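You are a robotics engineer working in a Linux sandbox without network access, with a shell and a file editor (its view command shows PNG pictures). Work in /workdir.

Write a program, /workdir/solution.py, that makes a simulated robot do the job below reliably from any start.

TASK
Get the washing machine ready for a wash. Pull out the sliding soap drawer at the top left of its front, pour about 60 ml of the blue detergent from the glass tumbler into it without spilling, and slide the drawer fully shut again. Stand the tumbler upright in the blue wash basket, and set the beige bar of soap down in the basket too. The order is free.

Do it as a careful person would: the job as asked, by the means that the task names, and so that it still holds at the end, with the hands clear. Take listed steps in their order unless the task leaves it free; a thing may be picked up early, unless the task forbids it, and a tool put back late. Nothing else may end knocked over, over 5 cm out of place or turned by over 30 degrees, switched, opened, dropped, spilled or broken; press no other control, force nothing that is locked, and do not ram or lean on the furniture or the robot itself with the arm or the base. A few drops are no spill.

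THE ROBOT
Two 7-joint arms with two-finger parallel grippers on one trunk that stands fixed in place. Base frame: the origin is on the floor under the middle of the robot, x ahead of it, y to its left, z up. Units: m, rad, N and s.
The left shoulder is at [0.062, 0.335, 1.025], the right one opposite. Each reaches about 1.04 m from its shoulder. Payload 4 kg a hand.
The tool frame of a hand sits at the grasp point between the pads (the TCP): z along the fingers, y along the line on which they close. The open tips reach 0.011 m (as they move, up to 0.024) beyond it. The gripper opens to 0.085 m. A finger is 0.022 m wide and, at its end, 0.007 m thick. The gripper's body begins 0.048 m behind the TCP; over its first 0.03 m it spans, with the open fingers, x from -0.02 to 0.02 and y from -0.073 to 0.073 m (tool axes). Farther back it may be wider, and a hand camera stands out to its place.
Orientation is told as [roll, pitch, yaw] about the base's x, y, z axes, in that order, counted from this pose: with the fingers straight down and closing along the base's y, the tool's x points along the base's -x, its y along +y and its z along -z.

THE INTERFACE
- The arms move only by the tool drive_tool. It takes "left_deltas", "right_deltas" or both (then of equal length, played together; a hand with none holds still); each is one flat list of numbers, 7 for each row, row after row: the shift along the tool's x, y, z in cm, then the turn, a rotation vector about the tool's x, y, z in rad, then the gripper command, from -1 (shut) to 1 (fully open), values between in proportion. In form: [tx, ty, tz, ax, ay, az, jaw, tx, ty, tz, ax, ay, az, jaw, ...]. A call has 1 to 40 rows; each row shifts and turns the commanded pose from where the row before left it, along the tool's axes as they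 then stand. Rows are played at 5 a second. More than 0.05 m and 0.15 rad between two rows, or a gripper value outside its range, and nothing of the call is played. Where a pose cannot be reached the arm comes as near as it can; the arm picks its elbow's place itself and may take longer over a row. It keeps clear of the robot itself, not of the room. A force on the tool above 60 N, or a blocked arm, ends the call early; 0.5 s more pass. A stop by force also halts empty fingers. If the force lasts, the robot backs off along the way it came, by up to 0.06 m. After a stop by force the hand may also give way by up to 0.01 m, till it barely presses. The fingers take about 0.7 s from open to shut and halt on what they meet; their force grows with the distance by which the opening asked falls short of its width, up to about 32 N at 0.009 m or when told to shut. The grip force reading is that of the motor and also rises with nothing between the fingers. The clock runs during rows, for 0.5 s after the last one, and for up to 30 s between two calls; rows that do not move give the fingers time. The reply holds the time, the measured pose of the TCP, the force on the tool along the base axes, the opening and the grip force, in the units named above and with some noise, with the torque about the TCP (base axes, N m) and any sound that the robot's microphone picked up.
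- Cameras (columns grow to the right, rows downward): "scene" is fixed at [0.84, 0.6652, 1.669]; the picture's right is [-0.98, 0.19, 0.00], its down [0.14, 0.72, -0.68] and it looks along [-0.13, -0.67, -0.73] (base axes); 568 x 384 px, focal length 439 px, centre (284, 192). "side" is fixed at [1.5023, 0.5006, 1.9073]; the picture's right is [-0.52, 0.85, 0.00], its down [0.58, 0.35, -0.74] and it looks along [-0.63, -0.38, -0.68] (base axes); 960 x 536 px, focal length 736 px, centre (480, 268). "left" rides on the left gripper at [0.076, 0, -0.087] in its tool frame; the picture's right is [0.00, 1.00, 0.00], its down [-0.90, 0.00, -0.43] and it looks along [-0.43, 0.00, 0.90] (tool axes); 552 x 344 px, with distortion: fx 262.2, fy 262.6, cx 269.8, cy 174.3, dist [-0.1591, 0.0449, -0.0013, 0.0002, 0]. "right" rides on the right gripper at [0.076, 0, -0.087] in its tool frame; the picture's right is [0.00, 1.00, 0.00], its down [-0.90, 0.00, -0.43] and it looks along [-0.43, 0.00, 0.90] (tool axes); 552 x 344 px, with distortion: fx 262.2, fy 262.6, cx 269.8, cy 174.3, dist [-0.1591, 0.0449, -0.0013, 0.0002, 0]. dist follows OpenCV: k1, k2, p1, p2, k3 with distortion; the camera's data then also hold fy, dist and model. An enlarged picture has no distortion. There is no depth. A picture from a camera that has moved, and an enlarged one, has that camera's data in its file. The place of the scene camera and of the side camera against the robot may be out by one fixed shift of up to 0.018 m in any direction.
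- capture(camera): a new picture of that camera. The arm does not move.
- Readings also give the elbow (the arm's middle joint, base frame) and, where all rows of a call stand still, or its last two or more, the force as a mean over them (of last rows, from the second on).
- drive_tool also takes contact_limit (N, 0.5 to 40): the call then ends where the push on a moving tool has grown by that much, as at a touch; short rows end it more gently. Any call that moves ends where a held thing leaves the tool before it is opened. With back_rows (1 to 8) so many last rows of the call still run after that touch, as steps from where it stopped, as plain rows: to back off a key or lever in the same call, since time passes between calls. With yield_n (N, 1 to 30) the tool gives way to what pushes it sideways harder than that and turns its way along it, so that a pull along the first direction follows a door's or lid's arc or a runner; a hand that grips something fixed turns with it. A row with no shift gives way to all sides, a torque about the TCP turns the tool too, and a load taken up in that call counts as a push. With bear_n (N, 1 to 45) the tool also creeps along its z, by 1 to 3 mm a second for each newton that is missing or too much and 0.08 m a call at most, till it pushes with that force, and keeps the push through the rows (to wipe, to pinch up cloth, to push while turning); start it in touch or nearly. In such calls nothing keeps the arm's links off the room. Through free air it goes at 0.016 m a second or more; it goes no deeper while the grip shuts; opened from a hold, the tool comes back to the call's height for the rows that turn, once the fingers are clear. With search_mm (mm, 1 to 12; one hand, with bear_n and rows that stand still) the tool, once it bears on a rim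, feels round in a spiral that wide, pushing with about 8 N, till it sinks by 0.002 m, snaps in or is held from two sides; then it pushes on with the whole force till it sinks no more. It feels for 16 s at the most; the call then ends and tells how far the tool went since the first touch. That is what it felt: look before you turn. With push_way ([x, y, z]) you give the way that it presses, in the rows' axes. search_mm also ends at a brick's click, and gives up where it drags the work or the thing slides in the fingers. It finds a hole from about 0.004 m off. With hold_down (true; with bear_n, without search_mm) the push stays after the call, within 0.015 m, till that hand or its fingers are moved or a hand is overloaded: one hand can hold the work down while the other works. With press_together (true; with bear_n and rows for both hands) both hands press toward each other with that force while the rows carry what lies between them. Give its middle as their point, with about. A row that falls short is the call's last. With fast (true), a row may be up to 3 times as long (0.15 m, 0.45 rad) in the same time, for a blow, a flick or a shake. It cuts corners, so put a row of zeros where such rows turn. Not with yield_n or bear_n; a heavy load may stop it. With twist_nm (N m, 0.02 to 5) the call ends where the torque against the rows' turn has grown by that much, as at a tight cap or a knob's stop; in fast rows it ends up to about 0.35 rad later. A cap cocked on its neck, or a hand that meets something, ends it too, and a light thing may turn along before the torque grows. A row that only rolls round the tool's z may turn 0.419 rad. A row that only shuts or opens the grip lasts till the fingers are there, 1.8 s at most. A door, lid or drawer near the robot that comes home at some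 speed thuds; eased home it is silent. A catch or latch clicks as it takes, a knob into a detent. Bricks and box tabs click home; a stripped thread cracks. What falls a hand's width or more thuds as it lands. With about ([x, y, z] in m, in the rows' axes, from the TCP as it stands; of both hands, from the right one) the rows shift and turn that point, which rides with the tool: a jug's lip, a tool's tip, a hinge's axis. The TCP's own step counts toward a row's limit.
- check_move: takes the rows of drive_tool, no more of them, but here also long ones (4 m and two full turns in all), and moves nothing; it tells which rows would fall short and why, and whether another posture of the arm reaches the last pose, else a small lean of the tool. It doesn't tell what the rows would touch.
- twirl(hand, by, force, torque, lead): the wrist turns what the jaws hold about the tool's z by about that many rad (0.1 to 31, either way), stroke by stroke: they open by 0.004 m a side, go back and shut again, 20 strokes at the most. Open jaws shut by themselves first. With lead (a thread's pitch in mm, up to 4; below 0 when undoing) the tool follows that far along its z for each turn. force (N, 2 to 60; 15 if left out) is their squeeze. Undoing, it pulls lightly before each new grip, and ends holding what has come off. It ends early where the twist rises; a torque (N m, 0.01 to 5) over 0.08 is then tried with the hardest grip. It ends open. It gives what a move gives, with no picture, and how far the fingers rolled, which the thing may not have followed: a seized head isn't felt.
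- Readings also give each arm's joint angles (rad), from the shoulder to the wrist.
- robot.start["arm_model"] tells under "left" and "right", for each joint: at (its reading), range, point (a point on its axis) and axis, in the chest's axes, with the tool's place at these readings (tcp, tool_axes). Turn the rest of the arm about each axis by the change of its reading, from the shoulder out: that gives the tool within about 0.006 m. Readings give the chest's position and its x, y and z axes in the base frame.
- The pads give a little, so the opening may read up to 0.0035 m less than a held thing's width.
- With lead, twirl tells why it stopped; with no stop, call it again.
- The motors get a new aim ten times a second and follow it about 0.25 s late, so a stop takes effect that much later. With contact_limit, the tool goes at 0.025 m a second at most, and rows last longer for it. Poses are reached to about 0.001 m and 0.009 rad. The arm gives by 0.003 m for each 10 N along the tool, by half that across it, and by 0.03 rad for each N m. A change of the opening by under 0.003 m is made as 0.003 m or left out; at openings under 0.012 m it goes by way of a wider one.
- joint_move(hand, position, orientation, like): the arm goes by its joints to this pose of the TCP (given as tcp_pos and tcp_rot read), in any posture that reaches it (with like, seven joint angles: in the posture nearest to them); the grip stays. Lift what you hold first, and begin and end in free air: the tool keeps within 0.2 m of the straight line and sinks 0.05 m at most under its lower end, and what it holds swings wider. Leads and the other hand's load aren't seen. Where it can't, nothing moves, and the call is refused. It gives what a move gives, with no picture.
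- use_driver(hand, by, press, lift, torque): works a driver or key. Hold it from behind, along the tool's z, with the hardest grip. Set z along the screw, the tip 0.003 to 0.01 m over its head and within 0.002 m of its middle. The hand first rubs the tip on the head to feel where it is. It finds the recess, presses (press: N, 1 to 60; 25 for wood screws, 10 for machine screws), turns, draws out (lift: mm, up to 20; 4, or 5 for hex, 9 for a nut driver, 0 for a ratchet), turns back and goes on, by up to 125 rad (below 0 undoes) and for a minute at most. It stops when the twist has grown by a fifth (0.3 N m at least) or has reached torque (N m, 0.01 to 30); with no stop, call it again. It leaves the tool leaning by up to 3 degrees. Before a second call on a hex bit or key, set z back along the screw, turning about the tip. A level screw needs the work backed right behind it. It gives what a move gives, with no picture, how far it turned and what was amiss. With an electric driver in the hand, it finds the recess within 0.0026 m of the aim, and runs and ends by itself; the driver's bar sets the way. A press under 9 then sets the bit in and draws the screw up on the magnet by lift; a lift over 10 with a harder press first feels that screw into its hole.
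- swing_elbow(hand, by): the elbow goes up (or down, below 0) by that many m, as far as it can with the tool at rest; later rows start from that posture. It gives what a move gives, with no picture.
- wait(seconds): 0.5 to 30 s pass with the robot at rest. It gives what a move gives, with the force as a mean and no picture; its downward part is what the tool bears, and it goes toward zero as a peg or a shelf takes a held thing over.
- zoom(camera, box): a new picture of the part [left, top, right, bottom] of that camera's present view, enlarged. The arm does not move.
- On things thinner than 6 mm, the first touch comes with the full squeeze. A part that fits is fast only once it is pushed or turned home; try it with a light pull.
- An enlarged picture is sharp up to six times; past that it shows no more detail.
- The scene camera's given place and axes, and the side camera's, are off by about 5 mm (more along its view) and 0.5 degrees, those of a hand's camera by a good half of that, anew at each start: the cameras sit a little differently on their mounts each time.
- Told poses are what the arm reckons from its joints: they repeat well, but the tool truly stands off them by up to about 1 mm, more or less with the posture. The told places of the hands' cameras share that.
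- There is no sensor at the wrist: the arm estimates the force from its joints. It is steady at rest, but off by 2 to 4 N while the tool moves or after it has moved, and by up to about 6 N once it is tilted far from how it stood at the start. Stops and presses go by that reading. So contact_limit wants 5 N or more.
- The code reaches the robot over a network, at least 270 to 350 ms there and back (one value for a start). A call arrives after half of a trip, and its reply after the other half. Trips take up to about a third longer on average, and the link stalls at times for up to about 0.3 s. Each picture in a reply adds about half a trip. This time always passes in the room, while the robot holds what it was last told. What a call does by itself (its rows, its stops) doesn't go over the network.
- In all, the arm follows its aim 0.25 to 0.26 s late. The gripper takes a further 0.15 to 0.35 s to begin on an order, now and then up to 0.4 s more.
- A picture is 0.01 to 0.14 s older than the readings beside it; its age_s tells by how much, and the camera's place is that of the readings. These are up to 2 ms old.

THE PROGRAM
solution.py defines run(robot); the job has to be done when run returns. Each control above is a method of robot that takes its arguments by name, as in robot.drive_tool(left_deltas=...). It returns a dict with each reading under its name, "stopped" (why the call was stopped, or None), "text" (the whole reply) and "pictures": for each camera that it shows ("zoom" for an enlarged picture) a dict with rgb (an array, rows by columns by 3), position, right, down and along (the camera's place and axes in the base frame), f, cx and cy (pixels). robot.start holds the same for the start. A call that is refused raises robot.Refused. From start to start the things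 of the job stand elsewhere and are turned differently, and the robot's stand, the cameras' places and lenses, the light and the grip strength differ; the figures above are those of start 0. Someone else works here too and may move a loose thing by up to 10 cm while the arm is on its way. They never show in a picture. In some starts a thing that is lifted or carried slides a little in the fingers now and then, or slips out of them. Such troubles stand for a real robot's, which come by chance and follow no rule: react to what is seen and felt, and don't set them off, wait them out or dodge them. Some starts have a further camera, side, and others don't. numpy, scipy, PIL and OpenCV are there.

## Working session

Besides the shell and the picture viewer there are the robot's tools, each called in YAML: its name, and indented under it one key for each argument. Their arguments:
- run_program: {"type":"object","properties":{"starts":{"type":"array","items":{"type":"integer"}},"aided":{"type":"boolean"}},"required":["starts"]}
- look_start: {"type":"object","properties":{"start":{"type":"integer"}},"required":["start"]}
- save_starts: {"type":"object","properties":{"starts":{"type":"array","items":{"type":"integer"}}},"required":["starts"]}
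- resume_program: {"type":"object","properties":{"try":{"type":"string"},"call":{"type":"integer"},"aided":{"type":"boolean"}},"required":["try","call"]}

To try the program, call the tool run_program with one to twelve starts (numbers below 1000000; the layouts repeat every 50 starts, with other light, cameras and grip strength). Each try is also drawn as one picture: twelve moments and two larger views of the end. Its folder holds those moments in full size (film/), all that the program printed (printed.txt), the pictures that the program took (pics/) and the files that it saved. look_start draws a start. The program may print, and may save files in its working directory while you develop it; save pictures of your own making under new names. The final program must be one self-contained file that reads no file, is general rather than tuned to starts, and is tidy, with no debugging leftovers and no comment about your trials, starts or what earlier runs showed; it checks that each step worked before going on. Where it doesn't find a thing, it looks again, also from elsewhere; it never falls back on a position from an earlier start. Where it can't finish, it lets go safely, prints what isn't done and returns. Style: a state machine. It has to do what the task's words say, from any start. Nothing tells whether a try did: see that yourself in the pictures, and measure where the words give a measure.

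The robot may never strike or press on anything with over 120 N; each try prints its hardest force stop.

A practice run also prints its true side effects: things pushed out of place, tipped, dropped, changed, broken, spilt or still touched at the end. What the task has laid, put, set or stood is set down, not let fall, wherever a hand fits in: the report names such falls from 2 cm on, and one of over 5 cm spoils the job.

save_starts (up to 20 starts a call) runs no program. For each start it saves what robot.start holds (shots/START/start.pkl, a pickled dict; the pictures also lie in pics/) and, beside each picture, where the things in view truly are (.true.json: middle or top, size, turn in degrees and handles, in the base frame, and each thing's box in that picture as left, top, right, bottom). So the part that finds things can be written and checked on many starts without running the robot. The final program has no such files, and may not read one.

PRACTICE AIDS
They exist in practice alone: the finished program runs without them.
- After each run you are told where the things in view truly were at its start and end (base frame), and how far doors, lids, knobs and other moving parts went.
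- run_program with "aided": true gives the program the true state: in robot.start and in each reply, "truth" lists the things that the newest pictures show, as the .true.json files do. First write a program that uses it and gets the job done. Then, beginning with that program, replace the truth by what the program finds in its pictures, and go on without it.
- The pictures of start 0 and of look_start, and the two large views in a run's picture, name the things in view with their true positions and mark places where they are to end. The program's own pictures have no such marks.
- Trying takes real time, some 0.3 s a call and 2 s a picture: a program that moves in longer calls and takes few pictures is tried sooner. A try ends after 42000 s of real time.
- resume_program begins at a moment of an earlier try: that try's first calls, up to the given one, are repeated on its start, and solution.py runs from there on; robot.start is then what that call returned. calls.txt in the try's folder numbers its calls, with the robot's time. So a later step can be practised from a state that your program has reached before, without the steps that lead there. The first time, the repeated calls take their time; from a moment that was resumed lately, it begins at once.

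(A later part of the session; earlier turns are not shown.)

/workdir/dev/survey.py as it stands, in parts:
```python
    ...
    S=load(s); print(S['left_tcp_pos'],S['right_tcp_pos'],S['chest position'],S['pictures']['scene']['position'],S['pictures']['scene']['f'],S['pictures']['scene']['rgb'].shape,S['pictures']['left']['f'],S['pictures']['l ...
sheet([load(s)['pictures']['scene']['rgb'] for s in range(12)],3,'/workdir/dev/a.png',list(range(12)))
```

```bash
cd /workdir && ls runs/029_start129/film && cat > dev/sheet.py <<'E'
import cv2,glob,sys,numpy as np
ims=[]
for d in sorted(glob.glob(f'/workdir/runs/{sys.argv[1]}_*')):
    fs=sorted(f for f in glob.glob(d+'/film/*.png') if 'end' not in f.split('/')[-1]); 
    fs=fs[:12]
    A=[cv2.imread(f) for f in fs]
    def blue(a): 
        h,w=a.shape[:2]; b=a[int(h*.55):].astype(int); return ((b[...,0]-b[...,2])>15).sum()
    k=max(range(7,11),key=lambda i:blue(A[i])-blue(A[0]))
    for a in (A[k],A[-1]):
        a=cv2.resize(a,(400,270),interpolation=cv2.INTER_AREA); cv2.putText(a,d.split('start')[1],(4,18),0,.6,(0,255,0),2); ims.append(a)
ims+=[ims[0]*0]*(-len(ims)%4)
cv2.imwrite('/workdir/dev/a.png',np.vstack([np.hstack(ims[i:i+4]) for i in range(0,len(ims),4)]))
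E
python dev/sheet.py 029
```

```text
00_0s.png
01_22s.png
02_39s.png
03_65s.png
04_85s.png
05_113s.png
06_134s.png
07_172s.png
08_205s.png
09_262s.png
10_314s.png
11_377s.png
```

View /workdir/dev/a.png

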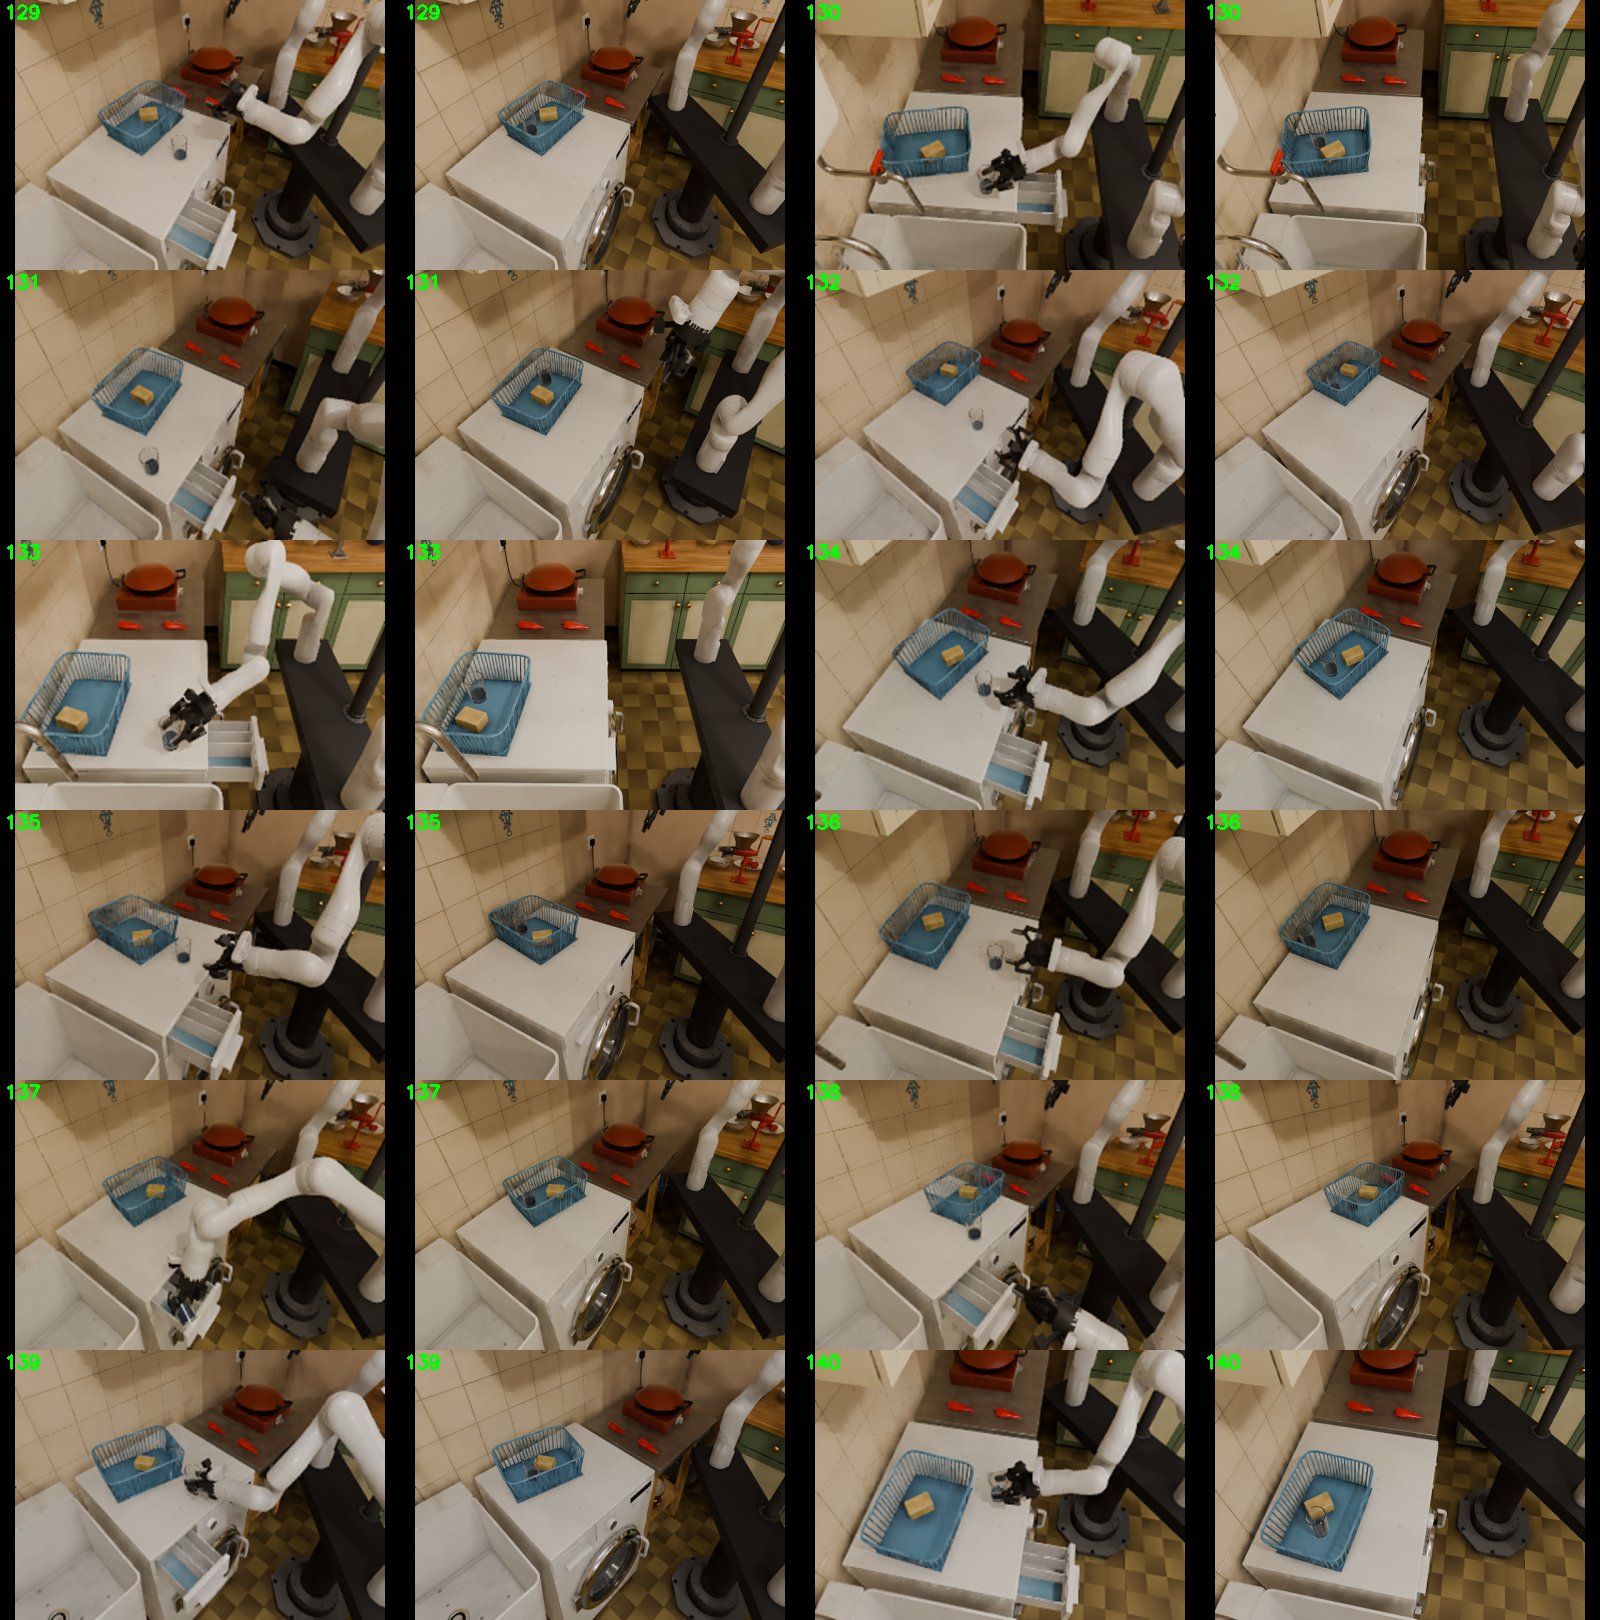

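run_program:
  starts: [141,142,145,147,148,149,150,151,152,153,154,155]

```text
start 141: the program ran to its end; ended at 341 s after 143 calls; force stops 0; side effects: none; picture: runs/030_start141/film.png
truly, at the start (base frame, m): washing machine soap drawer middle [0.497, 0.686, 0.77], slid to 0.0 (shut 0.0, open 0.2); detergent tumbler middle [0.534, 0.679, 0.895], turned -29.0 degrees; wash basket middle [0.786, 0.682, 0.905], turned -11.0 degrees; laundry soap middle [0.514, 0.326, 0.87], turned 36.0 degrees; washing machine program dial middle [0.406, 0.505, 0.776], turned to -0.0 degrees (shut 0.0, open 315.0); red pepper middle [0.566, 0.048, 0.815], turned -90.0 degrees; washing machine power button middle [0.414, 0.35, 0.76], slid to -0.0 (shut 0.0, open 0.002); washing machine start button middle [0.414, 0.245, 0.76], slid to -0.0 (shut 0.0, open 0.002); pepper roaster dial middle [0.562, -0.24, 0.838], turned to 0.0 degrees (shut 0.0, open 180.0)
truly, at the end (base frame, m): washing machine soap drawer middle [0.497, 0.686, 0.77], slid to -0.0 (shut 0.0, open 0.2); detergent tumbler middle [0.881, 0.708, 0.899], turned 1.0 degrees; wash basket middle [0.786, 0.682, 0.905], turned -11.0 degrees; laundry soap middle [0.74, 0.676, 0.874], turned 31.0 degrees; pepper roaster dial middle [0.562, -0.24, 0.838], turned to 0.0 degrees (shut 0.0, open 180.0); pepper roaster lid middle [0.696, -0.24, 0.938], turned to -0.0 degrees (shut 0.0, open 100.0); washing machine program dial middle [0.406, 0.505, 0.776], turned to -0.0 degrees (shut 0.0, open 315.0)
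truly, parts that move: washing machine soap drawer slides from 0 (shut) to 200 (open) mm: 0 at the start, 0 to 149.9 on the way, -0 at the end; washing machine program dial turns from 0 (shut) to 315 (open) degrees: -0 at the start, -0 to -0 on the way, -0 at the end; washing machine power button slides from 0 (shut) to 2 (open) mm: -0 at the start, -0 to -0 on the way, -0 at the end; washing machine start button slides from 0 (shut) to 2 (open) mm: -0 at the start, -0 to -0 on the way, -0 at the end; pepper roaster dial turns from 0 (shut) to 180 (open) degrees: 0 at the start, 0 to 0 on the way, 0 at the end; pepper roaster lid turns from 0 (shut) to 100 (open) degrees: -0 at the start, -0 to -0 on the way, -0 at the end; cold tap turns from 0 (shut) to 85 (open) degrees: 0 at the start, 0 to 0 on the way, 0 at the end; boiler tap turns from 0 (shut) to 90 (open) degrees: 0 at the start, 0 to 0 on the way, 0 at the end
98 ml in the tumbler, 0 ml poured
36 ml in the tumbler, 62 ml poured

start 142: the program ran to its end; ended at 354 s after 147 calls; force stops 0; side effects: none; picture: runs/030_start142/film.png
truly, at the start (base frame, m): washing machine soap drawer middle [0.836, 0.133, 0.77], slid to 0.0 (shut 0.0, open 0.2); detergent tumbler middle [0.895, 0.102, 0.895], turned -11.0 degrees; wash basket middle [0.847, -0.235, 0.905], turned 43.0 degrees; laundry soap middle [0.608, -0.132, 0.87], turned 70.0 degrees; washing machine start button middle [0.466, -0.119, 0.76], slid to -0.0 (shut 0.0, open 0.002); washing machine power button middle [0.54, -0.045, 0.76], slid to -0.0 (shut 0.0, open 0.002); red pepper middle [0.434, -0.366, 0.815], turned -135.0 degrees
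truly, at the end (base frame, m): washing machine soap drawer middle [0.836, 0.133, 0.77], slid to -0.0 (shut 0.0, open 0.2); detergent tumbler middle [0.939, -0.204, 0.899], turned -32.0 degrees; wash basket middle [0.847, -0.235, 0.905], turned 43.0 degrees; laundry soap middle [0.783, -0.252, 0.874], turned -14.0 degrees; pepper roaster lid middle [0.323, -0.662, 0.938], turned to -0.0 degrees (shut 0.0, open 100.0); pepper roaster dial middle [0.228, -0.567, 0.838], turned to 0.0 degrees (shut 0.0, open 180.0); pepper roaster middle [0.345, -0.684, 0.861], turned -135.0 degrees; red pepper middle [0.434, -0.366, 0.815], turned -135.0 degrees
truly, parts that move: washing machine soap drawer slides from 0 (shut) to 200 (open) mm: 0 at the start, 0 to 170 on the way, -0 at the end; washing machine start button slides from 0 (shut) to 2 (open) mm: -0 at the start, -0 to -0 on the way, -0 at the end; washing machine power button slides from 0 (shut) to 2 (open) mm: -0 at the start, -0 to -0 on the way, -0 at the end; pepper roaster lid turns from 0 (shut) to 100 (open) degrees: -0 at the start, -0 to -0 on the way, -0 at the end; pepper roaster dial turns from 0 (shut) to 180 (open) degrees: 0 at the start, 0 to 0 on the way, 0 at the end; washing machine program dial turns from 0 (shut) to 315 (open) degrees: -0 at the start, -0 to -0 on the way, -0 at the end; washing machine door turns from 0 (shut) to 130 (open) degrees: 0 at the start, 0 to 0 on the way, 0 at the end
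93 ml in the tumbler, 0 ml poured
31 ml in the tumbler, 61 ml poured

start 145: the program ran to its end; ended at 337 s after 137 calls; force stops 0; side effects: none; picture: runs/030_start145/film.png
truly, at the start (base frame, m): washing machine soap drawer middle [0.872, 0.169, 0.77], slid to 0.0 (shut 0.0, open 0.2); detergent tumbler middle [0.895, 0.103, 0.895], turned -123.0 degrees; wash basket middle [0.806, -0.255, 0.905], turned -55.0 degrees; laundry soap middle [0.606, -0.058, 0.87], turned -45.0 degrees; red pepper middle [0.47, -0.331, 0.815], turned -135.0 degrees; washing machine start button middle [0.501, -0.084, 0.76], slid to -0.0 (shut 0.0, open 0.002)
truly, at the end (base frame, m): washing machine soap drawer middle [0.872, 0.169, 0.77], slid to -0.0 (shut 0.0, open 0.2); detergent tumbler middle [0.892, -0.299, 0.899], turned -117.0 degrees; wash basket middle [0.806, -0.255, 0.905], turned -55.0 degrees; laundry soap middle [0.781, -0.217, 0.874], turned 5.0 degrees; pepper roaster lid middle [0.358, -0.627, 0.938], turned to -0.0 degrees (shut 0.0, open 100.0); pepper roaster dial middle [0.263, -0.532, 0.838], turned to 0.0 degrees (shut 0.0, open 180.0); pepper roaster middle [0.38, -0.649, 0.861], turned -135.0 degrees; red pepper middle [0.47, -0.331, 0.815], turned -135.0 degrees
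truly, parts that move: washing machine soap drawer slides from 0 (shut) to 200 (open) mm: 0 at the start, 0 to 170.5 on the way, -0 at the end; washing machine start button slides from 0 (shut) to 2 (open) mm: -0 at the start, -0 to -0 on the way, -0 at the end; pepper roaster lid turns from 0 (shut) to 100 (open) degrees: -0 at the start, -0 to -0 on the way, -0 at the end; pepper roaster dial turns from 0 (shut) to 180 (open) degrees: 0 at the start, 0 to 0 on the way, 0 at the end; washing machine program dial turns from 0 (shut) to 315 (open) degrees: -0 at the start, -0 to -0 on the way, -0 at the end; washing machine power button slides from 0 (shut) to 2 (open) mm: -0 at the start, -0 to -0 on the way, -0 at the end; linen cupboard right door turns from 0 (shut) to 100 (open) degrees: 0 at the start, 0 to 0 on the way, 0 at the end; washing machine door turns from 0 (shut) to 130 (open) degrees: 0 at the start, 0 to 0 on the way, 0 at the end
99 ml in the tumbler, 0 ml poured
39 ml in the tumbler, 60 ml poured

start 147: the program ran to its end; ended at 413 s after 167 calls; force stops 0; side effects: none; picture: runs/030_start147/film.png
truly, at the start (base frame, m): washing machine soap drawer middle [0.836, 0.134, 0.77], slid to 0.0 (shut 0.0, open 0.2); detergent tumbler middle [0.886, 0.121, 0.895], turned -35.0 degrees; wash basket middle [0.868, -0.257, 0.905], turned -164.0 degrees; laundry soap middle [0.571, -0.107, 0.87], turned 55.0 degrees; washing machine start button middle [0.466, -0.119, 0.76], slid to -0.0 (shut 0.0, open 0.002); red pepper middle [0.434, -0.366, 0.815], turned -135.0 degrees; washing machine power button middle [0.54, -0.045, 0.76], slid to -0.0 (shut 0.0, open 0.002); washing machine program dial middle [0.644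, 0.071, 0.776], turned to -0.0 degrees (shut 0.0, open 315.0)
truly, at the end (base frame, m): washing machine soap drawer middle [0.836, 0.134, 0.77], slid to -0.0 (shut 0.0, open 0.2); detergent tumbler middle [0.961, -0.26, 0.899], turned -50.0 degrees; wash basket middle [0.869, -0.257, 0.905], turned -164.0 degrees; laundry soap middle [0.851, -0.295, 0.874], turned -15.0 degrees; pepper roaster lid middle [0.323, -0.662, 0.938], turned to -0.0 degrees (shut 0.0, open 100.0); pepper roaster dial middle [0.228, -0.567, 0.838], turned to 0.0 degrees (shut 0.0, open 180.0); pepper roaster middle [0.345, -0.684, 0.861], turned -135.0 degrees; red pepper middle [0.434, -0.366, 0.815], turned -135.0 degrees
truly, parts that move: washing machine soap drawer slides from 0 (shut) to 200 (open) mm: 0 at the start, 0 to 168.7 on the way, -0 at the end; washing machine start button slides from 0 (shut) to 2 (open) mm: -0 at the start, -0 to -0 on the way, -0 at the end; washing machine power button slides from 0 (shut) to 2 (open) mm: -0 at the start, -0 to -0 on the way, -0 at the end; washing machine program dial turns from 0 (shut) to 315 (open) degrees: -0 at the start, -0 to -0 on the way, -0 at the end; pepper roaster lid turns from 0 (shut) to 100 (open) degrees: -0 at the start, -0 to -0 on the way, -0 at the end; pepper roaster dial turns from 0 (shut) to 180 (open) degrees: 0 at the start, 0 to 0 on the way, 0 at the end; washing machine door turns from 0 (shut) to 130 (open) degrees: 0 at the start, 0 to 0 on the way, 0 at the end
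take_for_basket: the soap has slipped from the fingers
89 ml in the tumbler, 0 ml poured
27 ml in the tumbler, 61 ml poured

start 148: the program ran to its end; ended at 402 s after 175 calls; force stops 0; side effects: none; picture: runs/030_start148/film.png
truly, at the start (base frame, m): washing machine soap drawer middle [0.836, 0.133, 0.77], slid to 0.0 (shut 0.0, open 0.2); detergent tumbler middle [0.877, 0.113, 0.895], turned -135.0 degrees; wash basket middle [1.006, -0.117, 0.905], turned 73.0 degrees; laundry soap middle [0.612, -0.127, 0.87], turned 30.0 degrees; washing machine start button middle [0.466, -0.119, 0.76], slid to -0.0 (shut 0.0, open 0.002)
truly, at the end (base frame, m): washing machine soap drawer middle [0.836, 0.133, 0.77], slid to -0.0 (shut 0.0, open 0.2); detergent tumbler middle [1.014, -0.091, 0.899], turned -170.0 degrees; wash basket middle [1.005, -0.117, 0.905], turned 73.0 degrees; laundry soap middle [1.012, -0.162, 0.874], turned 16.0 degrees; pepper roaster lid middle [0.323, -0.662, 0.938], turned to -0.0 degrees (shut 0.0, open 100.0); pepper roaster dial middle [0.228, -0.567, 0.838], turned to 0.0 degrees (shut 0.0, open 180.0); pepper roaster middle [0.345, -0.684, 0.861], turned -135.0 degrees; red pepper middle [0.434, -0.366, 0.815], turned -135.0 degrees
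truly, parts that move: washing machine soap drawer slides from 0 (shut) to 200 (open) mm: 0 at the start, 0 to 171 on the way, -0 at the end; washing machine start button slides from 0 (shut) to 2 (open) mm: -0 at the start, -0 to -0 on the way, -0 at the end; pepper roaster lid turns from 0 (shut) to 100 (open) degrees: -0 at the start, -0 to -0 on the way, -0 at the end; pepper roaster dial turns from 0 (shut) to 180 (open) degrees: 0 at the start, 0 to 0 on the way, 0 at the end; washing machine program dial turns from 0 (shut) to 315 (open) degrees: -0 at the start, -0 to -0 on the way, -0 at the end; boiler tap turns from 0 (shut) to 90 (open) degrees: 0 at the start, 0 to 0 on the way, 0 at the end; washing machine door turns from 0 (shut) to 130 (open) degrees: 0 at the start, 0 to 0 on the way, 0 at the end; cold tap turns from 0 (shut) to 85 (open) degrees: 0 at the start, 0 to 0 on the way, 0 at the end
84 ml in the tumbler, 0 ml poured
23 ml in the tumbler, 61 ml poured

start 149: the program ran to its end; ended at 326 s after 135 calls; force stops 0; side effects: none; picture: runs/030_start149/film.png
truly, at the start (base frame, m): washing machine soap drawer middle [0.872, 0.169, 0.77], slid to 0.0 (shut 0.0, open 0.2); detergent tumbler middle [0.897, 0.106, 0.895], turned 48.0 degrees; wash basket middle [0.803, -0.268, 0.905], turned 142.0 degrees; laundry soap middle [0.639, -0.068, 0.87], turned -34.0 degrees; red pepper middle [0.47, -0.33, 0.815], turned -135.0 degrees; washing machine start button middle [0.501, -0.084, 0.76], slid to -0.0 (shut 0.0, open 0.002); washing machine power button middle [0.575, -0.009, 0.76], slid to -0.0 (shut 0.0, open 0.002)
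truly, at the end (base frame, m): washing machine soap drawer middle [0.872, 0.169, 0.77], slid to -0.0 (shut 0.0, open 0.2); detergent tumbler middle [0.845, -0.287, 0.899], turned -14.0 degrees; wash basket middle [0.804, -0.268, 0.905], turned 142.0 degrees; laundry soap middle [0.757, -0.255, 0.874], turned -4.0 degrees; pepper roaster lid middle [0.358, -0.627, 0.938], turned to -0.0 degrees (shut 0.0, open 100.0); pepper roaster dial middle [0.263, -0.532, 0.838], turned to 0.0 degrees (shut 0.0, open 180.0); pepper roaster middle [0.381, -0.649, 0.861], turned -135.0 degrees; red pepper middle [0.47, -0.33, 0.815], turned -135.0 degrees
truly, parts that move: washing machine soap drawer slides from 0 (shut) to 200 (open) mm: 0 at the start, 0 to 169.1 on the way, -0 at the end; washing machine start button slides from 0 (shut) to 2 (open) mm: -0 at the start, -0 to -0 on the way, -0 at the end; washing machine power button slides from 0 (shut) to 2 (open) mm: -0 at the start, -0 to -0 on the way, -0 at the end; pepper roaster lid turns from 0 (shut) to 100 (open) degrees: -0 at the start, -0 to -0 on the way, -0 at the end; pepper roaster dial turns from 0 (shut) to 180 (open) degrees: 0 at the start, 0 to 0 on the way, 0 at the end; washing machine program dial turns from 0 (shut) to 315 (open) degrees: -0 at the start, -0 to -0 on the way, -0 at the end; washing machine door turns from 0 (shut) to 130 (open) degrees: 0 at the start, 0 to 0 on the way, 0 at the end
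94 ml in the tumbler, 0 ml poured
33 ml in the tumbler, 61 ml poured

start 150: the program ran to its end; ended at 334 s after 139 calls; force stops 0; side effects: none; picture: runs/030_start150/film.png
truly, at the start (base frame, m): washing machine soap drawer middle [0.872, 0.098, 0.77], slid to 0.0 (shut 0.0, open 0.2); detergent tumbler middle [0.883, 0.043, 0.895], turned 148.0 degrees; wash basket middle [0.993, -0.133, 0.905], turned 41.0 degrees; laundry soap middle [0.638, -0.155, 0.87], turned 109.0 degrees; washing machine start button middle [0.501, -0.154, 0.76], slid to -0.0 (shut 0.0, open 0.002); washing machine power button middle [0.575, -0.08, 0.76], slid to -0.0 (shut 0.0, open 0.002); red pepper middle [0.47, -0.401, 0.815], turned -135.0 degrees
truly, at the end (base frame, m): washing machine soap drawer middle [0.872, 0.098, 0.77], slid to -0.0 (shut 0.0, open 0.2); detergent tumbler middle [1.008, -0.105, 0.899], turned 142.0 degrees; wash basket middle [0.993, -0.133, 0.905], turned 41.0 degrees; laundry soap middle [0.969, -0.175, 0.874], turned 175.0 degrees; pepper roaster lid middle [0.358, -0.697, 0.938], turned to -0.0 degrees (shut 0.0, open 100.0); pepper roaster dial middle [0.263, -0.602, 0.838], turned to 0.0 degrees (shut 0.0, open 180.0); pepper roaster middle [0.381, -0.72, 0.861], turned -135.0 degrees
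truly, parts that move: washing machine soap drawer slides from 0 (shut) to 200 (open) mm: 0 at the start, 0 to 169.8 on the way, -0 at the end; washing machine start button slides from 0 (shut) to 2 (open) mm: -0 at the start, -0 to -0 on the way, -0 at the end; washing machine power button slides from 0 (shut) to 2 (open) mm: -0 at the start, -0 to -0 on the way, -0 at the end; pepper roaster lid turns from 0 (shut) to 100 (open) degrees: -0 at the start, -0 to -0 on the way, -0 at the end; pepper roaster dial turns from 0 (shut) to 180 (open) degrees: 0 at the start, 0 to 0 on the way, 0 at the end; washing machine program dial turns from 0 (shut) to 315 (open) degrees: -0 at the start, -0 to -0 on the way, -0 at the end; washing machine door turns from 0 (shut) to 130 (open) degrees: 0 at the start, 0 to 0 on the way, 0 at the end
79 ml in the tumbler, 0 ml poured
18 ml in the tumbler, 61 ml poured

start 151: the program ran to its end; ended at 345 s after 144 calls; force stops 0; side effects: none; picture: runs/030_start151/film.png
truly, at the start (base frame, m): washing machine soap drawer middle [0.647, 0.136, 0.77], slid to 0.0 (shut 0.0, open 0.2); detergent tumbler middle [0.693, 0.14, 0.895], turned -20.0 degrees; wash basket middle [0.975, 0.104, 0.905], turned -101.0 degrees; laundry soap middle [0.667, -0.218, 0.87], turned 103.0 degrees
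truly, at the end (base frame, m): washing machine soap drawer middle [0.647, 0.136, 0.77], slid to -0.0 (shut 0.0, open 0.2); detergent tumbler middle [1.01, 0.066, 0.899], turned -10.0 degrees; wash basket middle [0.975, 0.104, 0.905], turned -101.0 degrees; laundry soap middle [1.034, 0.15, 0.874], turned 171.0 degrees
truly, parts that move: washing machine soap drawer slides from 0 (shut) to 200 (open) mm: 0 at the start, 0 to 170.3 on the way, -0 at the end; washing machine program dial turns from 0 (shut) to 315 (open) degrees: -0 at the start, -0 to -0 on the way, -0 at the end; boiler tap turns from 0 (shut) to 90 (open) degrees: 0 at the start, 0 to 0 on the way, 0 at the end; cold tap turns from 0 (shut) to 85 (open) degrees: 0 at the start, 0 to 0 on the way, 0 at the end; tap spout turns from 0 (shut) to 60 (open) degrees: 0 at the start, 0 to 0 on the way, 0 at the end; washing machine door turns from 0 (shut) to 130 (open) degrees: 0 at the start, 0 to 0 on the way, 0 at the end; washing machine power button slides from 0 (shut) to 2 (open) mm: -0 at the start, -0 to -0 on the way, -0 at the end
100 ml in the tumbler, 0 ml poured
39 ml in the tumbler, 62 ml poured

start 152: the program ran to its end; ended at 392 s after 160 calls; force stops 0; side effects: none; picture: runs/030_start152/film.png
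truly, at the start (base frame, m): washing machine soap drawer middle [0.836, 0.134, 0.77], slid to 0.0 (shut 0.0, open 0.2); detergent tumbler middle [0.834, 0.092, 0.895], turned 151.0 degrees; wash basket middle [0.83, -0.245, 0.905], turned 23.0 degrees; laundry soap middle [0.587, -0.11, 0.87], turned 136.0 degrees
truly, at the end (base frame, m): washing machine soap drawer middle [0.836, 0.134, 0.77], slid to -0.0 (shut 0.0, open 0.2); detergent tumbler middle [0.928, -0.248, 0.899], turned 130.0 degrees; wash basket middle [0.83, -0.245, 0.905], turned 23.0 degrees; laundry soap middle [0.813, -0.287, 0.874], turned 175.0 degrees; pepper roaster lid middle [0.323, -0.662, 0.938], turned to -0.0 degrees (shut 0.0, open 100.0); pepper roaster dial middle [0.228, -0.567, 0.838], turned to 0.0 degrees (shut 0.0, open 180.0); pepper roaster middle [0.345, -0.684, 0.861], turned -135.0 degrees; red pepper middle [0.434, -0.366, 0.815], turned -135.0 degrees
truly, parts that move: washing machine soap drawer slides from 0 (shut) to 200 (open) mm: 0 at the start, 0 to 170 on the way, -0 at the end; pepper roaster lid turns from 0 (shut) to 100 (open) degrees: -0 at the start, -0 to -0 on the way, -0 at the end; pepper roaster dial turns from 0 (shut) to 180 (open) degrees: 0 at the start, 0 to 0 on the way, 0 at the end; washing machine program dial turns from 0 (shut) to 315 (open) degrees: -0 at the start, -0 to -0 on the way, -0 at the end; washing machine power button slides from 0 (shut) to 2 (open) mm: -0 at the start, -0 to -0 on the way, -0 at the end; washing machine door turns from 0 (shut) to 130 (open) degrees: 0 at the start, 0 to 0 on the way, 0 at the end
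79 ml in the tumbler, 0 ml poured
take_to_pour: the tumbler has slid in the fingers
20 ml in the tumbler, 59 ml poured

start 153: the program ran to its end; ended at 516 s after 213 calls; force stops 0; side effects: none; picture: runs/030_start153/film.png
truly, at the start (base frame, m): washing machine soap drawer middle [0.872, 0.098, 0.77], slid to 0.0 (shut 0.0, open 0.2); detergent tumbler middle [0.894, 0.071, 0.895], turned -66.0 degrees; wash basket middle [0.924, -0.226, 0.905], turned -149.0 degrees; laundry soap middle [0.616, -0.158, 0.87], turned -124.0 degrees; washing machine start button middle [0.501, -0.155, 0.76], slid to -0.0 (shut 0.0, open 0.002)
truly, at the end (base frame, m): washing machine soap drawer middle [0.872, 0.098, 0.77], slid to -0.0 (shut 0.0, open 0.2); detergent tumbler middle [1.0, -0.175, 0.899], turned -80.0 degrees; wash basket middle [0.924, -0.226, 0.905], turned -149.0 degrees; laundry soap middle [0.906, -0.273, 0.874], turned 165.0 degrees; pepper roaster lid middle [0.358, -0.697, 0.938], turned to -0.0 degrees (shut 0.0, open 100.0); pepper roaster dial middle [0.263, -0.602, 0.838], turned to 0.0 degrees (shut 0.0, open 180.0); pepper roaster middle [0.38, -0.72, 0.861], turned -135.0 degrees; red pepper middle [0.47, -0.401, 0.815], turned -135.0 degrees
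truly, parts that move: washing machine soap drawer slides from 0 (shut) to 200 (open) mm: 0 at the start, 0 to 169.8 on the way, -0 at the end; washing machine start button slides from 0 (shut) to 2 (open) mm: -0 at the start, -0 to -0 on the way, -0 at the end; pepper roaster lid turns from 0 (shut) to 100 (open) degrees: -0 at the start, -0 to -0 on the way, -0 at the end; pepper roaster dial turns from 0 (shut) to 180 (open) degrees: 0 at the start, 0 to 0 on the way, 0 at the end; washing machine program dial turns from 0 (shut) to 315 (open) degrees: -0 at the start, -0 to -0 on the way, -0 at the end; washing machine power button slides from 0 (shut) to 2 (open) mm: -0 at the start, -0 to -0 on the way, -0 at the end; washing machine door turns from 0 (shut) to 130 (open) degrees: 0 at the start, 0 to 0 on the way, 0 at the end
75 ml in the tumbler, 0 ml poured
22 ml in the tumbler, 53 ml poured
22 ml in the tumbler, 53 ml poured
12 ml in the tumbler, 63 ml poured

start 154: the program ran to its end; ended at 589 s after 294 calls; force stops 0; side effects: none; picture: runs/030_start154/film.png
truly, at the start (base frame, m): washing machine soap drawer middle [0.836, 0.134, 0.77], slid to 0.0 (shut 0.0, open 0.2); detergent tumbler middle [0.86, 0.091, 0.895], turned 17.0 degrees; wash basket middle [0.985, -0.181, 0.905], turned 38.0 degrees; laundry soap middle [0.575, -0.115, 0.87], turned -101.0 degrees; washing machine start button middle [0.466, -0.119, 0.76], slid to -0.0 (shut 0.0, open 0.002); washing machine power button middle [0.54, -0.045, 0.76], slid to -0.0 (shut 0.0, open 0.002); red pepper middle [0.434, -0.366, 0.815], turned -135.0 degrees
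truly, at the end (base frame, m): washing machine soap drawer middle [0.836, 0.134, 0.77], slid to -0.0 (shut 0.0, open 0.2); detergent tumbler middle [1.014, -0.164, 0.899], turned -5.0 degrees; wash basket middle [0.985, -0.181, 0.905], turned 38.0 degrees; laundry soap middle [0.99, -0.231, 0.874], turned 165.0 degrees; pepper roaster lid middle [0.323, -0.662, 0.938], turned to -0.0 degrees (shut 0.0, open 100.0); pepper roaster dial middle [0.228, -0.567, 0.838], turned to 0.0 degrees (shut 0.0, open 180.0); pepper roaster middle [0.345, -0.684, 0.861], turned -135.0 degrees; red pepper middle [0.434, -0.366, 0.815], turned -135.0 degrees
truly, parts that move: washing machine soap drawer slides from 0 (shut) to 200 (open) mm: 0 at the start, 0 to 170 on the way, -0 at the end; washing machine start button slides from 0 (shut) to 2 (open) mm: -0 at the start, -0 to -0 on the way, -0 at the end; washing machine power button slides from 0 (shut) to 2 (open) mm: -0 at the start, -0 to -0 on the way, -0 at the end; pepper roaster lid turns from 0 (shut) to 100 (open) degrees: -0 at the start, -0 to -0 on the way, -0 at the end; pepper roaster dial turns from 0 (shut) to 180 (open) degrees: 0 at the start, 0 to 0 on the way, 0 at the end; washing machine program dial turns from 0 (shut) to 315 (open) degrees: -0 at the start, -0 to -0 on the way, -0 at the end; washing machine door turns from 0 (shut) to 130 (open) degrees: 0 at the start, 0 to 0 on the way, 0 at the end
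take_for_basket: the soap has slipped from the fingers
99 ml in the tumbler, 0 ml poured
take_to_pour: the tumbler is not where it was
take_to_pour: the tumbler is not where it was
take_to_pour: the tumbler is not where it was
take_to_pour: the tumbler is not where it was
pour: the tumbler has slid in the fingers
37 ml in the tumbler, 62 ml poured

start 155: the program ran to its end; ended at 444 s after 189 calls; force stops 0; side effects: none; picture: runs/030_start155/film.png
truly, at the start (base frame, m): washing machine soap drawer middle [0.597, 0.186, 0.77], slid to 0.0 (shut 0.0, open 0.2); detergent tumbler middle [0.64, 0.175, 0.895], turned -98.0 degrees; wash basket middle [0.887, 0.132, 0.905], turned -9.0 degrees; laundry soap middle [0.596, -0.143, 0.87], turned -132.0 degrees; washing machine program dial middle [0.506, 0.005, 0.776], turned to -0.0 degrees (shut 0.0, open 315.0); washing machine power button middle [0.514, -0.15, 0.76], slid to -0.0 (shut 0.0, open 0.002); washing machine start button middle [0.514, -0.255, 0.76], slid to -0.0 (shut 0.0, open 0.002)
truly, at the end (base frame, m): washing machine soap drawer middle [0.597, 0.186, 0.77], slid to -0.0 (shut 0.0, open 0.2); detergent tumbler middle [0.956, 0.113, 0.899], turned -92.0 degrees; wash basket middle [0.887, 0.132, 0.905], turned -9.0 degrees; laundry soap middle [0.862, 0.136, 0.874], turned -150.0 degrees
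truly, parts that move: washing machine soap drawer slides from 0 (shut) to 200 (open) mm: 0 at the start, 0 to 171.2 on the way, -0 at the end; washing machine program dial turns from 0 (shut) to 315 (open) degrees: -0 at the start, -0 to -0 on the way, -0 at the end; washing machine power button slides from 0 (shut) to 2 (open) mm: -0 at the start, -0 to -0 on the way, -0 at the end; washing machine start button slides from 0 (shut) to 2 (open) mm: -0 at the start, -0 to -0 on the way, -0 at the end; pepper roaster lid turns from 0 (shut) to 100 (open) degrees: -0 at the start, -0 to -0 on the way, -0 at the end; pepper roaster dial turns from 0 (shut) to 180 (open) degrees: 0 at the start, 0 to 0 on the way, 0 at the end; washing machine door turns from 0 (shut) to 130 (open) degrees: 0 at the start, 0 to 0 on the way, 0 at the end
100 ml in the tumbler, 0 ml poured
47 ml in the tumbler, 54 ml poured
34 ml in the tumbler, 66 ml poured
```

```bash
cd /workdir && cmp solution.py dev/final_029.py && cat dev/x4.py && ls runs/030_start154/pics | grep png | tr '\n' ' ' | cut -c1-2500; echo; sed -n 80,200p runs/030_start154/calls.txt | awk '{printf "%s:%s ", $1, substr($4,1,4)}'
```

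```text
import sys,glob,cv2,numpy as np
ims=[]
for a in sys.argv[1:]:
    r,ns=a.split(':'); d=glob.glob('/workdir/runs/%03d_start%s'%(int(r.split('_')[0]),r.split('_')[1]))[0]
    for n in ns.split(','):
        f=glob.glob(f'{d}/pics/{int(n):03d}_*.png')[0]
        im=cv2.resize(cv2.imread(f),(480,300)); cv2.putText(im,f"{r} {n}",(4,16),0,.5,(0,255,0),1); ims.append(im)
ims+=[ims[0]*0]*(-len(ims)%4)
cv2.imwrite('a.png',np.vstack([np.hstack(ims[i:i+4]) for i in range(0,len(ims),4)]))
000_left.png 000_right.png 000_scene.png 000_side.png 009_scene.png 010_side.png 015_left.png 016_left.png 017_zoom.png 027_right.png 038_left.png 048_right.png 049_zoom.png 052_right.png 054_right.png 058_right.png 060_right.png 066_right.png 068_zoom.png 077_left.png 089_right.png 090_zoom.png 092_right.png 096_right.png 097_zoom.png 098_zoom.png 101_right.png 103_right.png 106_right.png 109_right.png 111_right.png 114_right.png 115_right.png 121_right.png 150_left.png 151_left.png 152_zoom.png 154_left.png 155_zoom.png 157_left.png 158_zoom.png 159_zoom.png 160_left.png 161_zoom.png 162_zoom.png 163_zoom.png 164_zoom.png 168_left.png 170_left.png 172_left.png 173_zoom.png 175_left.png 176_zoom.png 177_zoom.png 178_zoom.png 180_left.png 181_zoom.png 182_zoom.png 183_zoom.png 186_left.png 188_left.png 190_left.png 191_zoom.png 194_left.png 195_zoom.png 196_zoom.png 197_zoom.png 198_left.png 199_zoom.png 200_zoom.png 201_zoom.png 204_left.png 206_left.png 208_left.png 210_zoom.png 212_left.png 213_zoom.png 214_zoom.png 215_zoom.png 216_left.png 217_zoom.png 218_zoom.png 219_zoom.png 222_left.png 224_left.png 227_left.png 228_zoom.png 230_left.png 231_zoom.png 232_zoom.png 235_left.png 237_left.png 239_left.png 242_left.png 243_left.png 245_left.png 251_left.png 253_left.png 255_left.png 256_zoom.png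 258_left.png 259_zoom.png 262_left.png 264_left.png 267_left.png 269_left.png 271_left.png 273_left.png 275_left.png 278_left.png 280_left.png 284_left.png 287_left.png 292_left.png 293_zoom.png 312_right.png 314_right.png 316_right.png 319_right.png 321_right.png 323_right.png 325_right.png 326_right.png 332_right.png 333_zoom.png 

80:driv 81:driv 82:capt 83:driv 84:capt 85:driv 86:capt 87:driv 88:capt 89:capt 90:driv 91:driv 92:driv 93:driv 94:capt 95:join 96:join 97:join 98:join 99:join 100:join 101:join 102:join 103:driv 104:driv 105:driv 106:driv 107:driv 108:driv 109:driv 110:driv 111:driv 112:driv 113:driv 114:join 115:join 116:join 117:driv 118:capt 119:capt 120:zoom 121:driv 122:capt 123:zoom 124:driv 125:capt 126:zoom 127:zoom 128:capt 129:zoom 130:zoom 131:zoom 132:zoom 133:driv 134:driv 135:capt 136:join 137:capt 138:driv 139:capt 140:zoom 141:driv 142:capt 143:zoom 144:zoom 145:zoom 146:capt 147:zoom 148:zoom 149:zoom 150:driv 151:driv 152:capt 153:join 154:capt 155:driv 156:capt 157:zoom 158:driv 159:capt 160:zoom 161:zoom 162:zoom 163:capt 164:zoom 165:zoom 166:zoom 167:driv 168:driv 169:capt 170:join 171:capt 172:driv 173:capt 174:zoom 175:driv 176:capt 177:zoom 178:zoom 179:zoom 180:capt 181:zoom 182:zoom 183:zoom 184:driv 185:driv 186:capt 187:join 188:capt 189:driv 190:capt 191:zoom 192:driv 193:capt 194:zoom 195:zoom 196:driv 197:driv 198:capt 199:driv 200:capt 
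```

View /workdir/runs/030_start154/film.png

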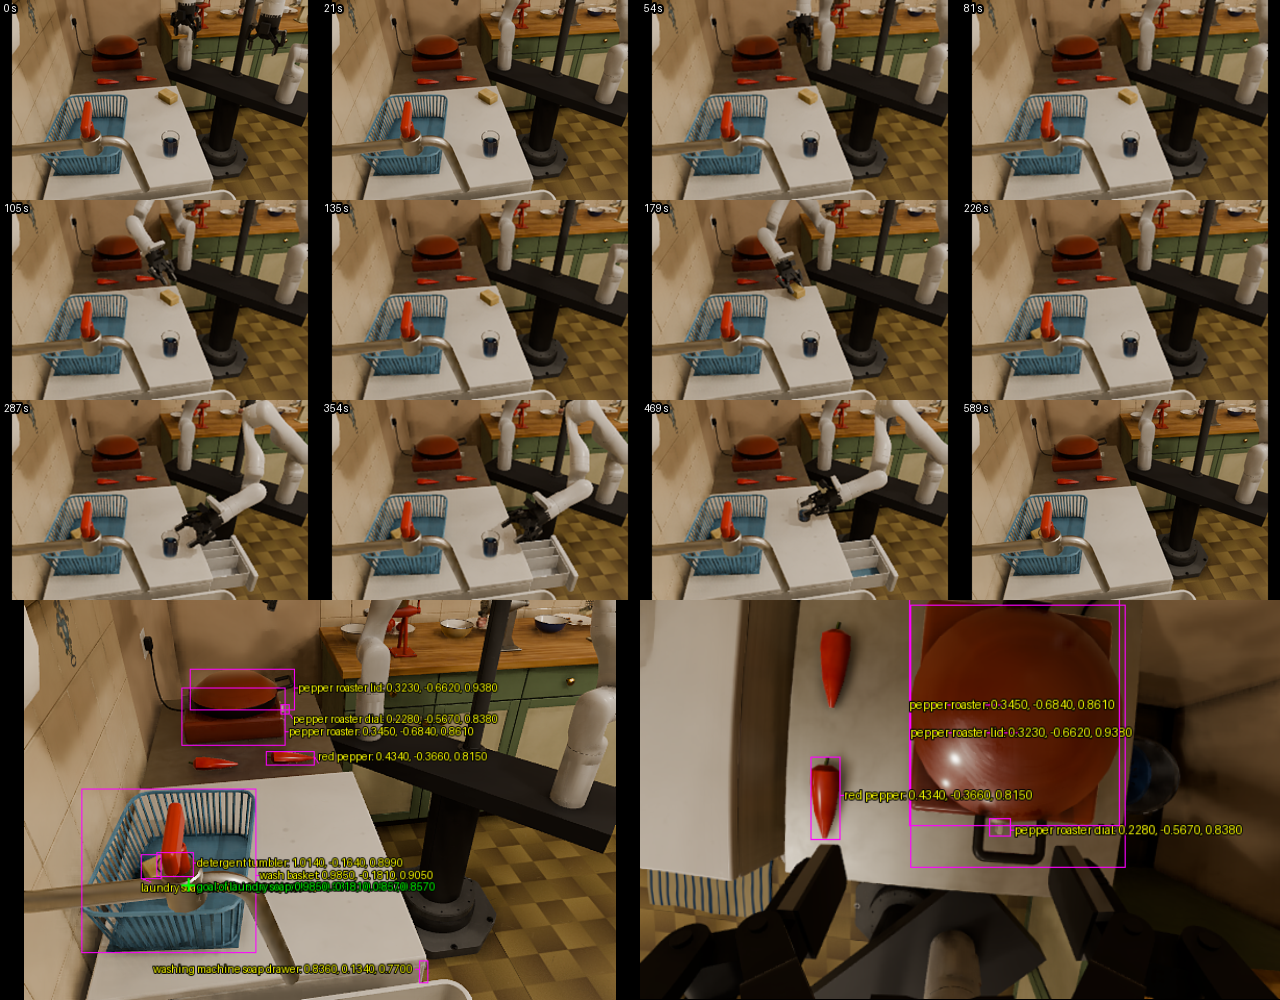

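```bash
cd /workdir/dev && python x4.py 30_154:151,154,155,157,158,159,160,161,175,176,230,231 && cat ../runs/030_start154/pics/157_left.json | head -40 | tr -d ' \n' | cut -c1-900
```

```text
{"position":[0.7654,0.1465,1.0223],"right":[-0.4936,-0.8697,-0.0006],"down":[-0.6202,0.3526,-0.7007],"along":[0.6097,-0.3455,-0.7134],"f":262.2,"cx":269.8,"cy":174.3,"fy":262.6,"dist":[-0.1591,0.0449,-0.0013,0.0002,0],"model":"radial","age_s":0.032}
```

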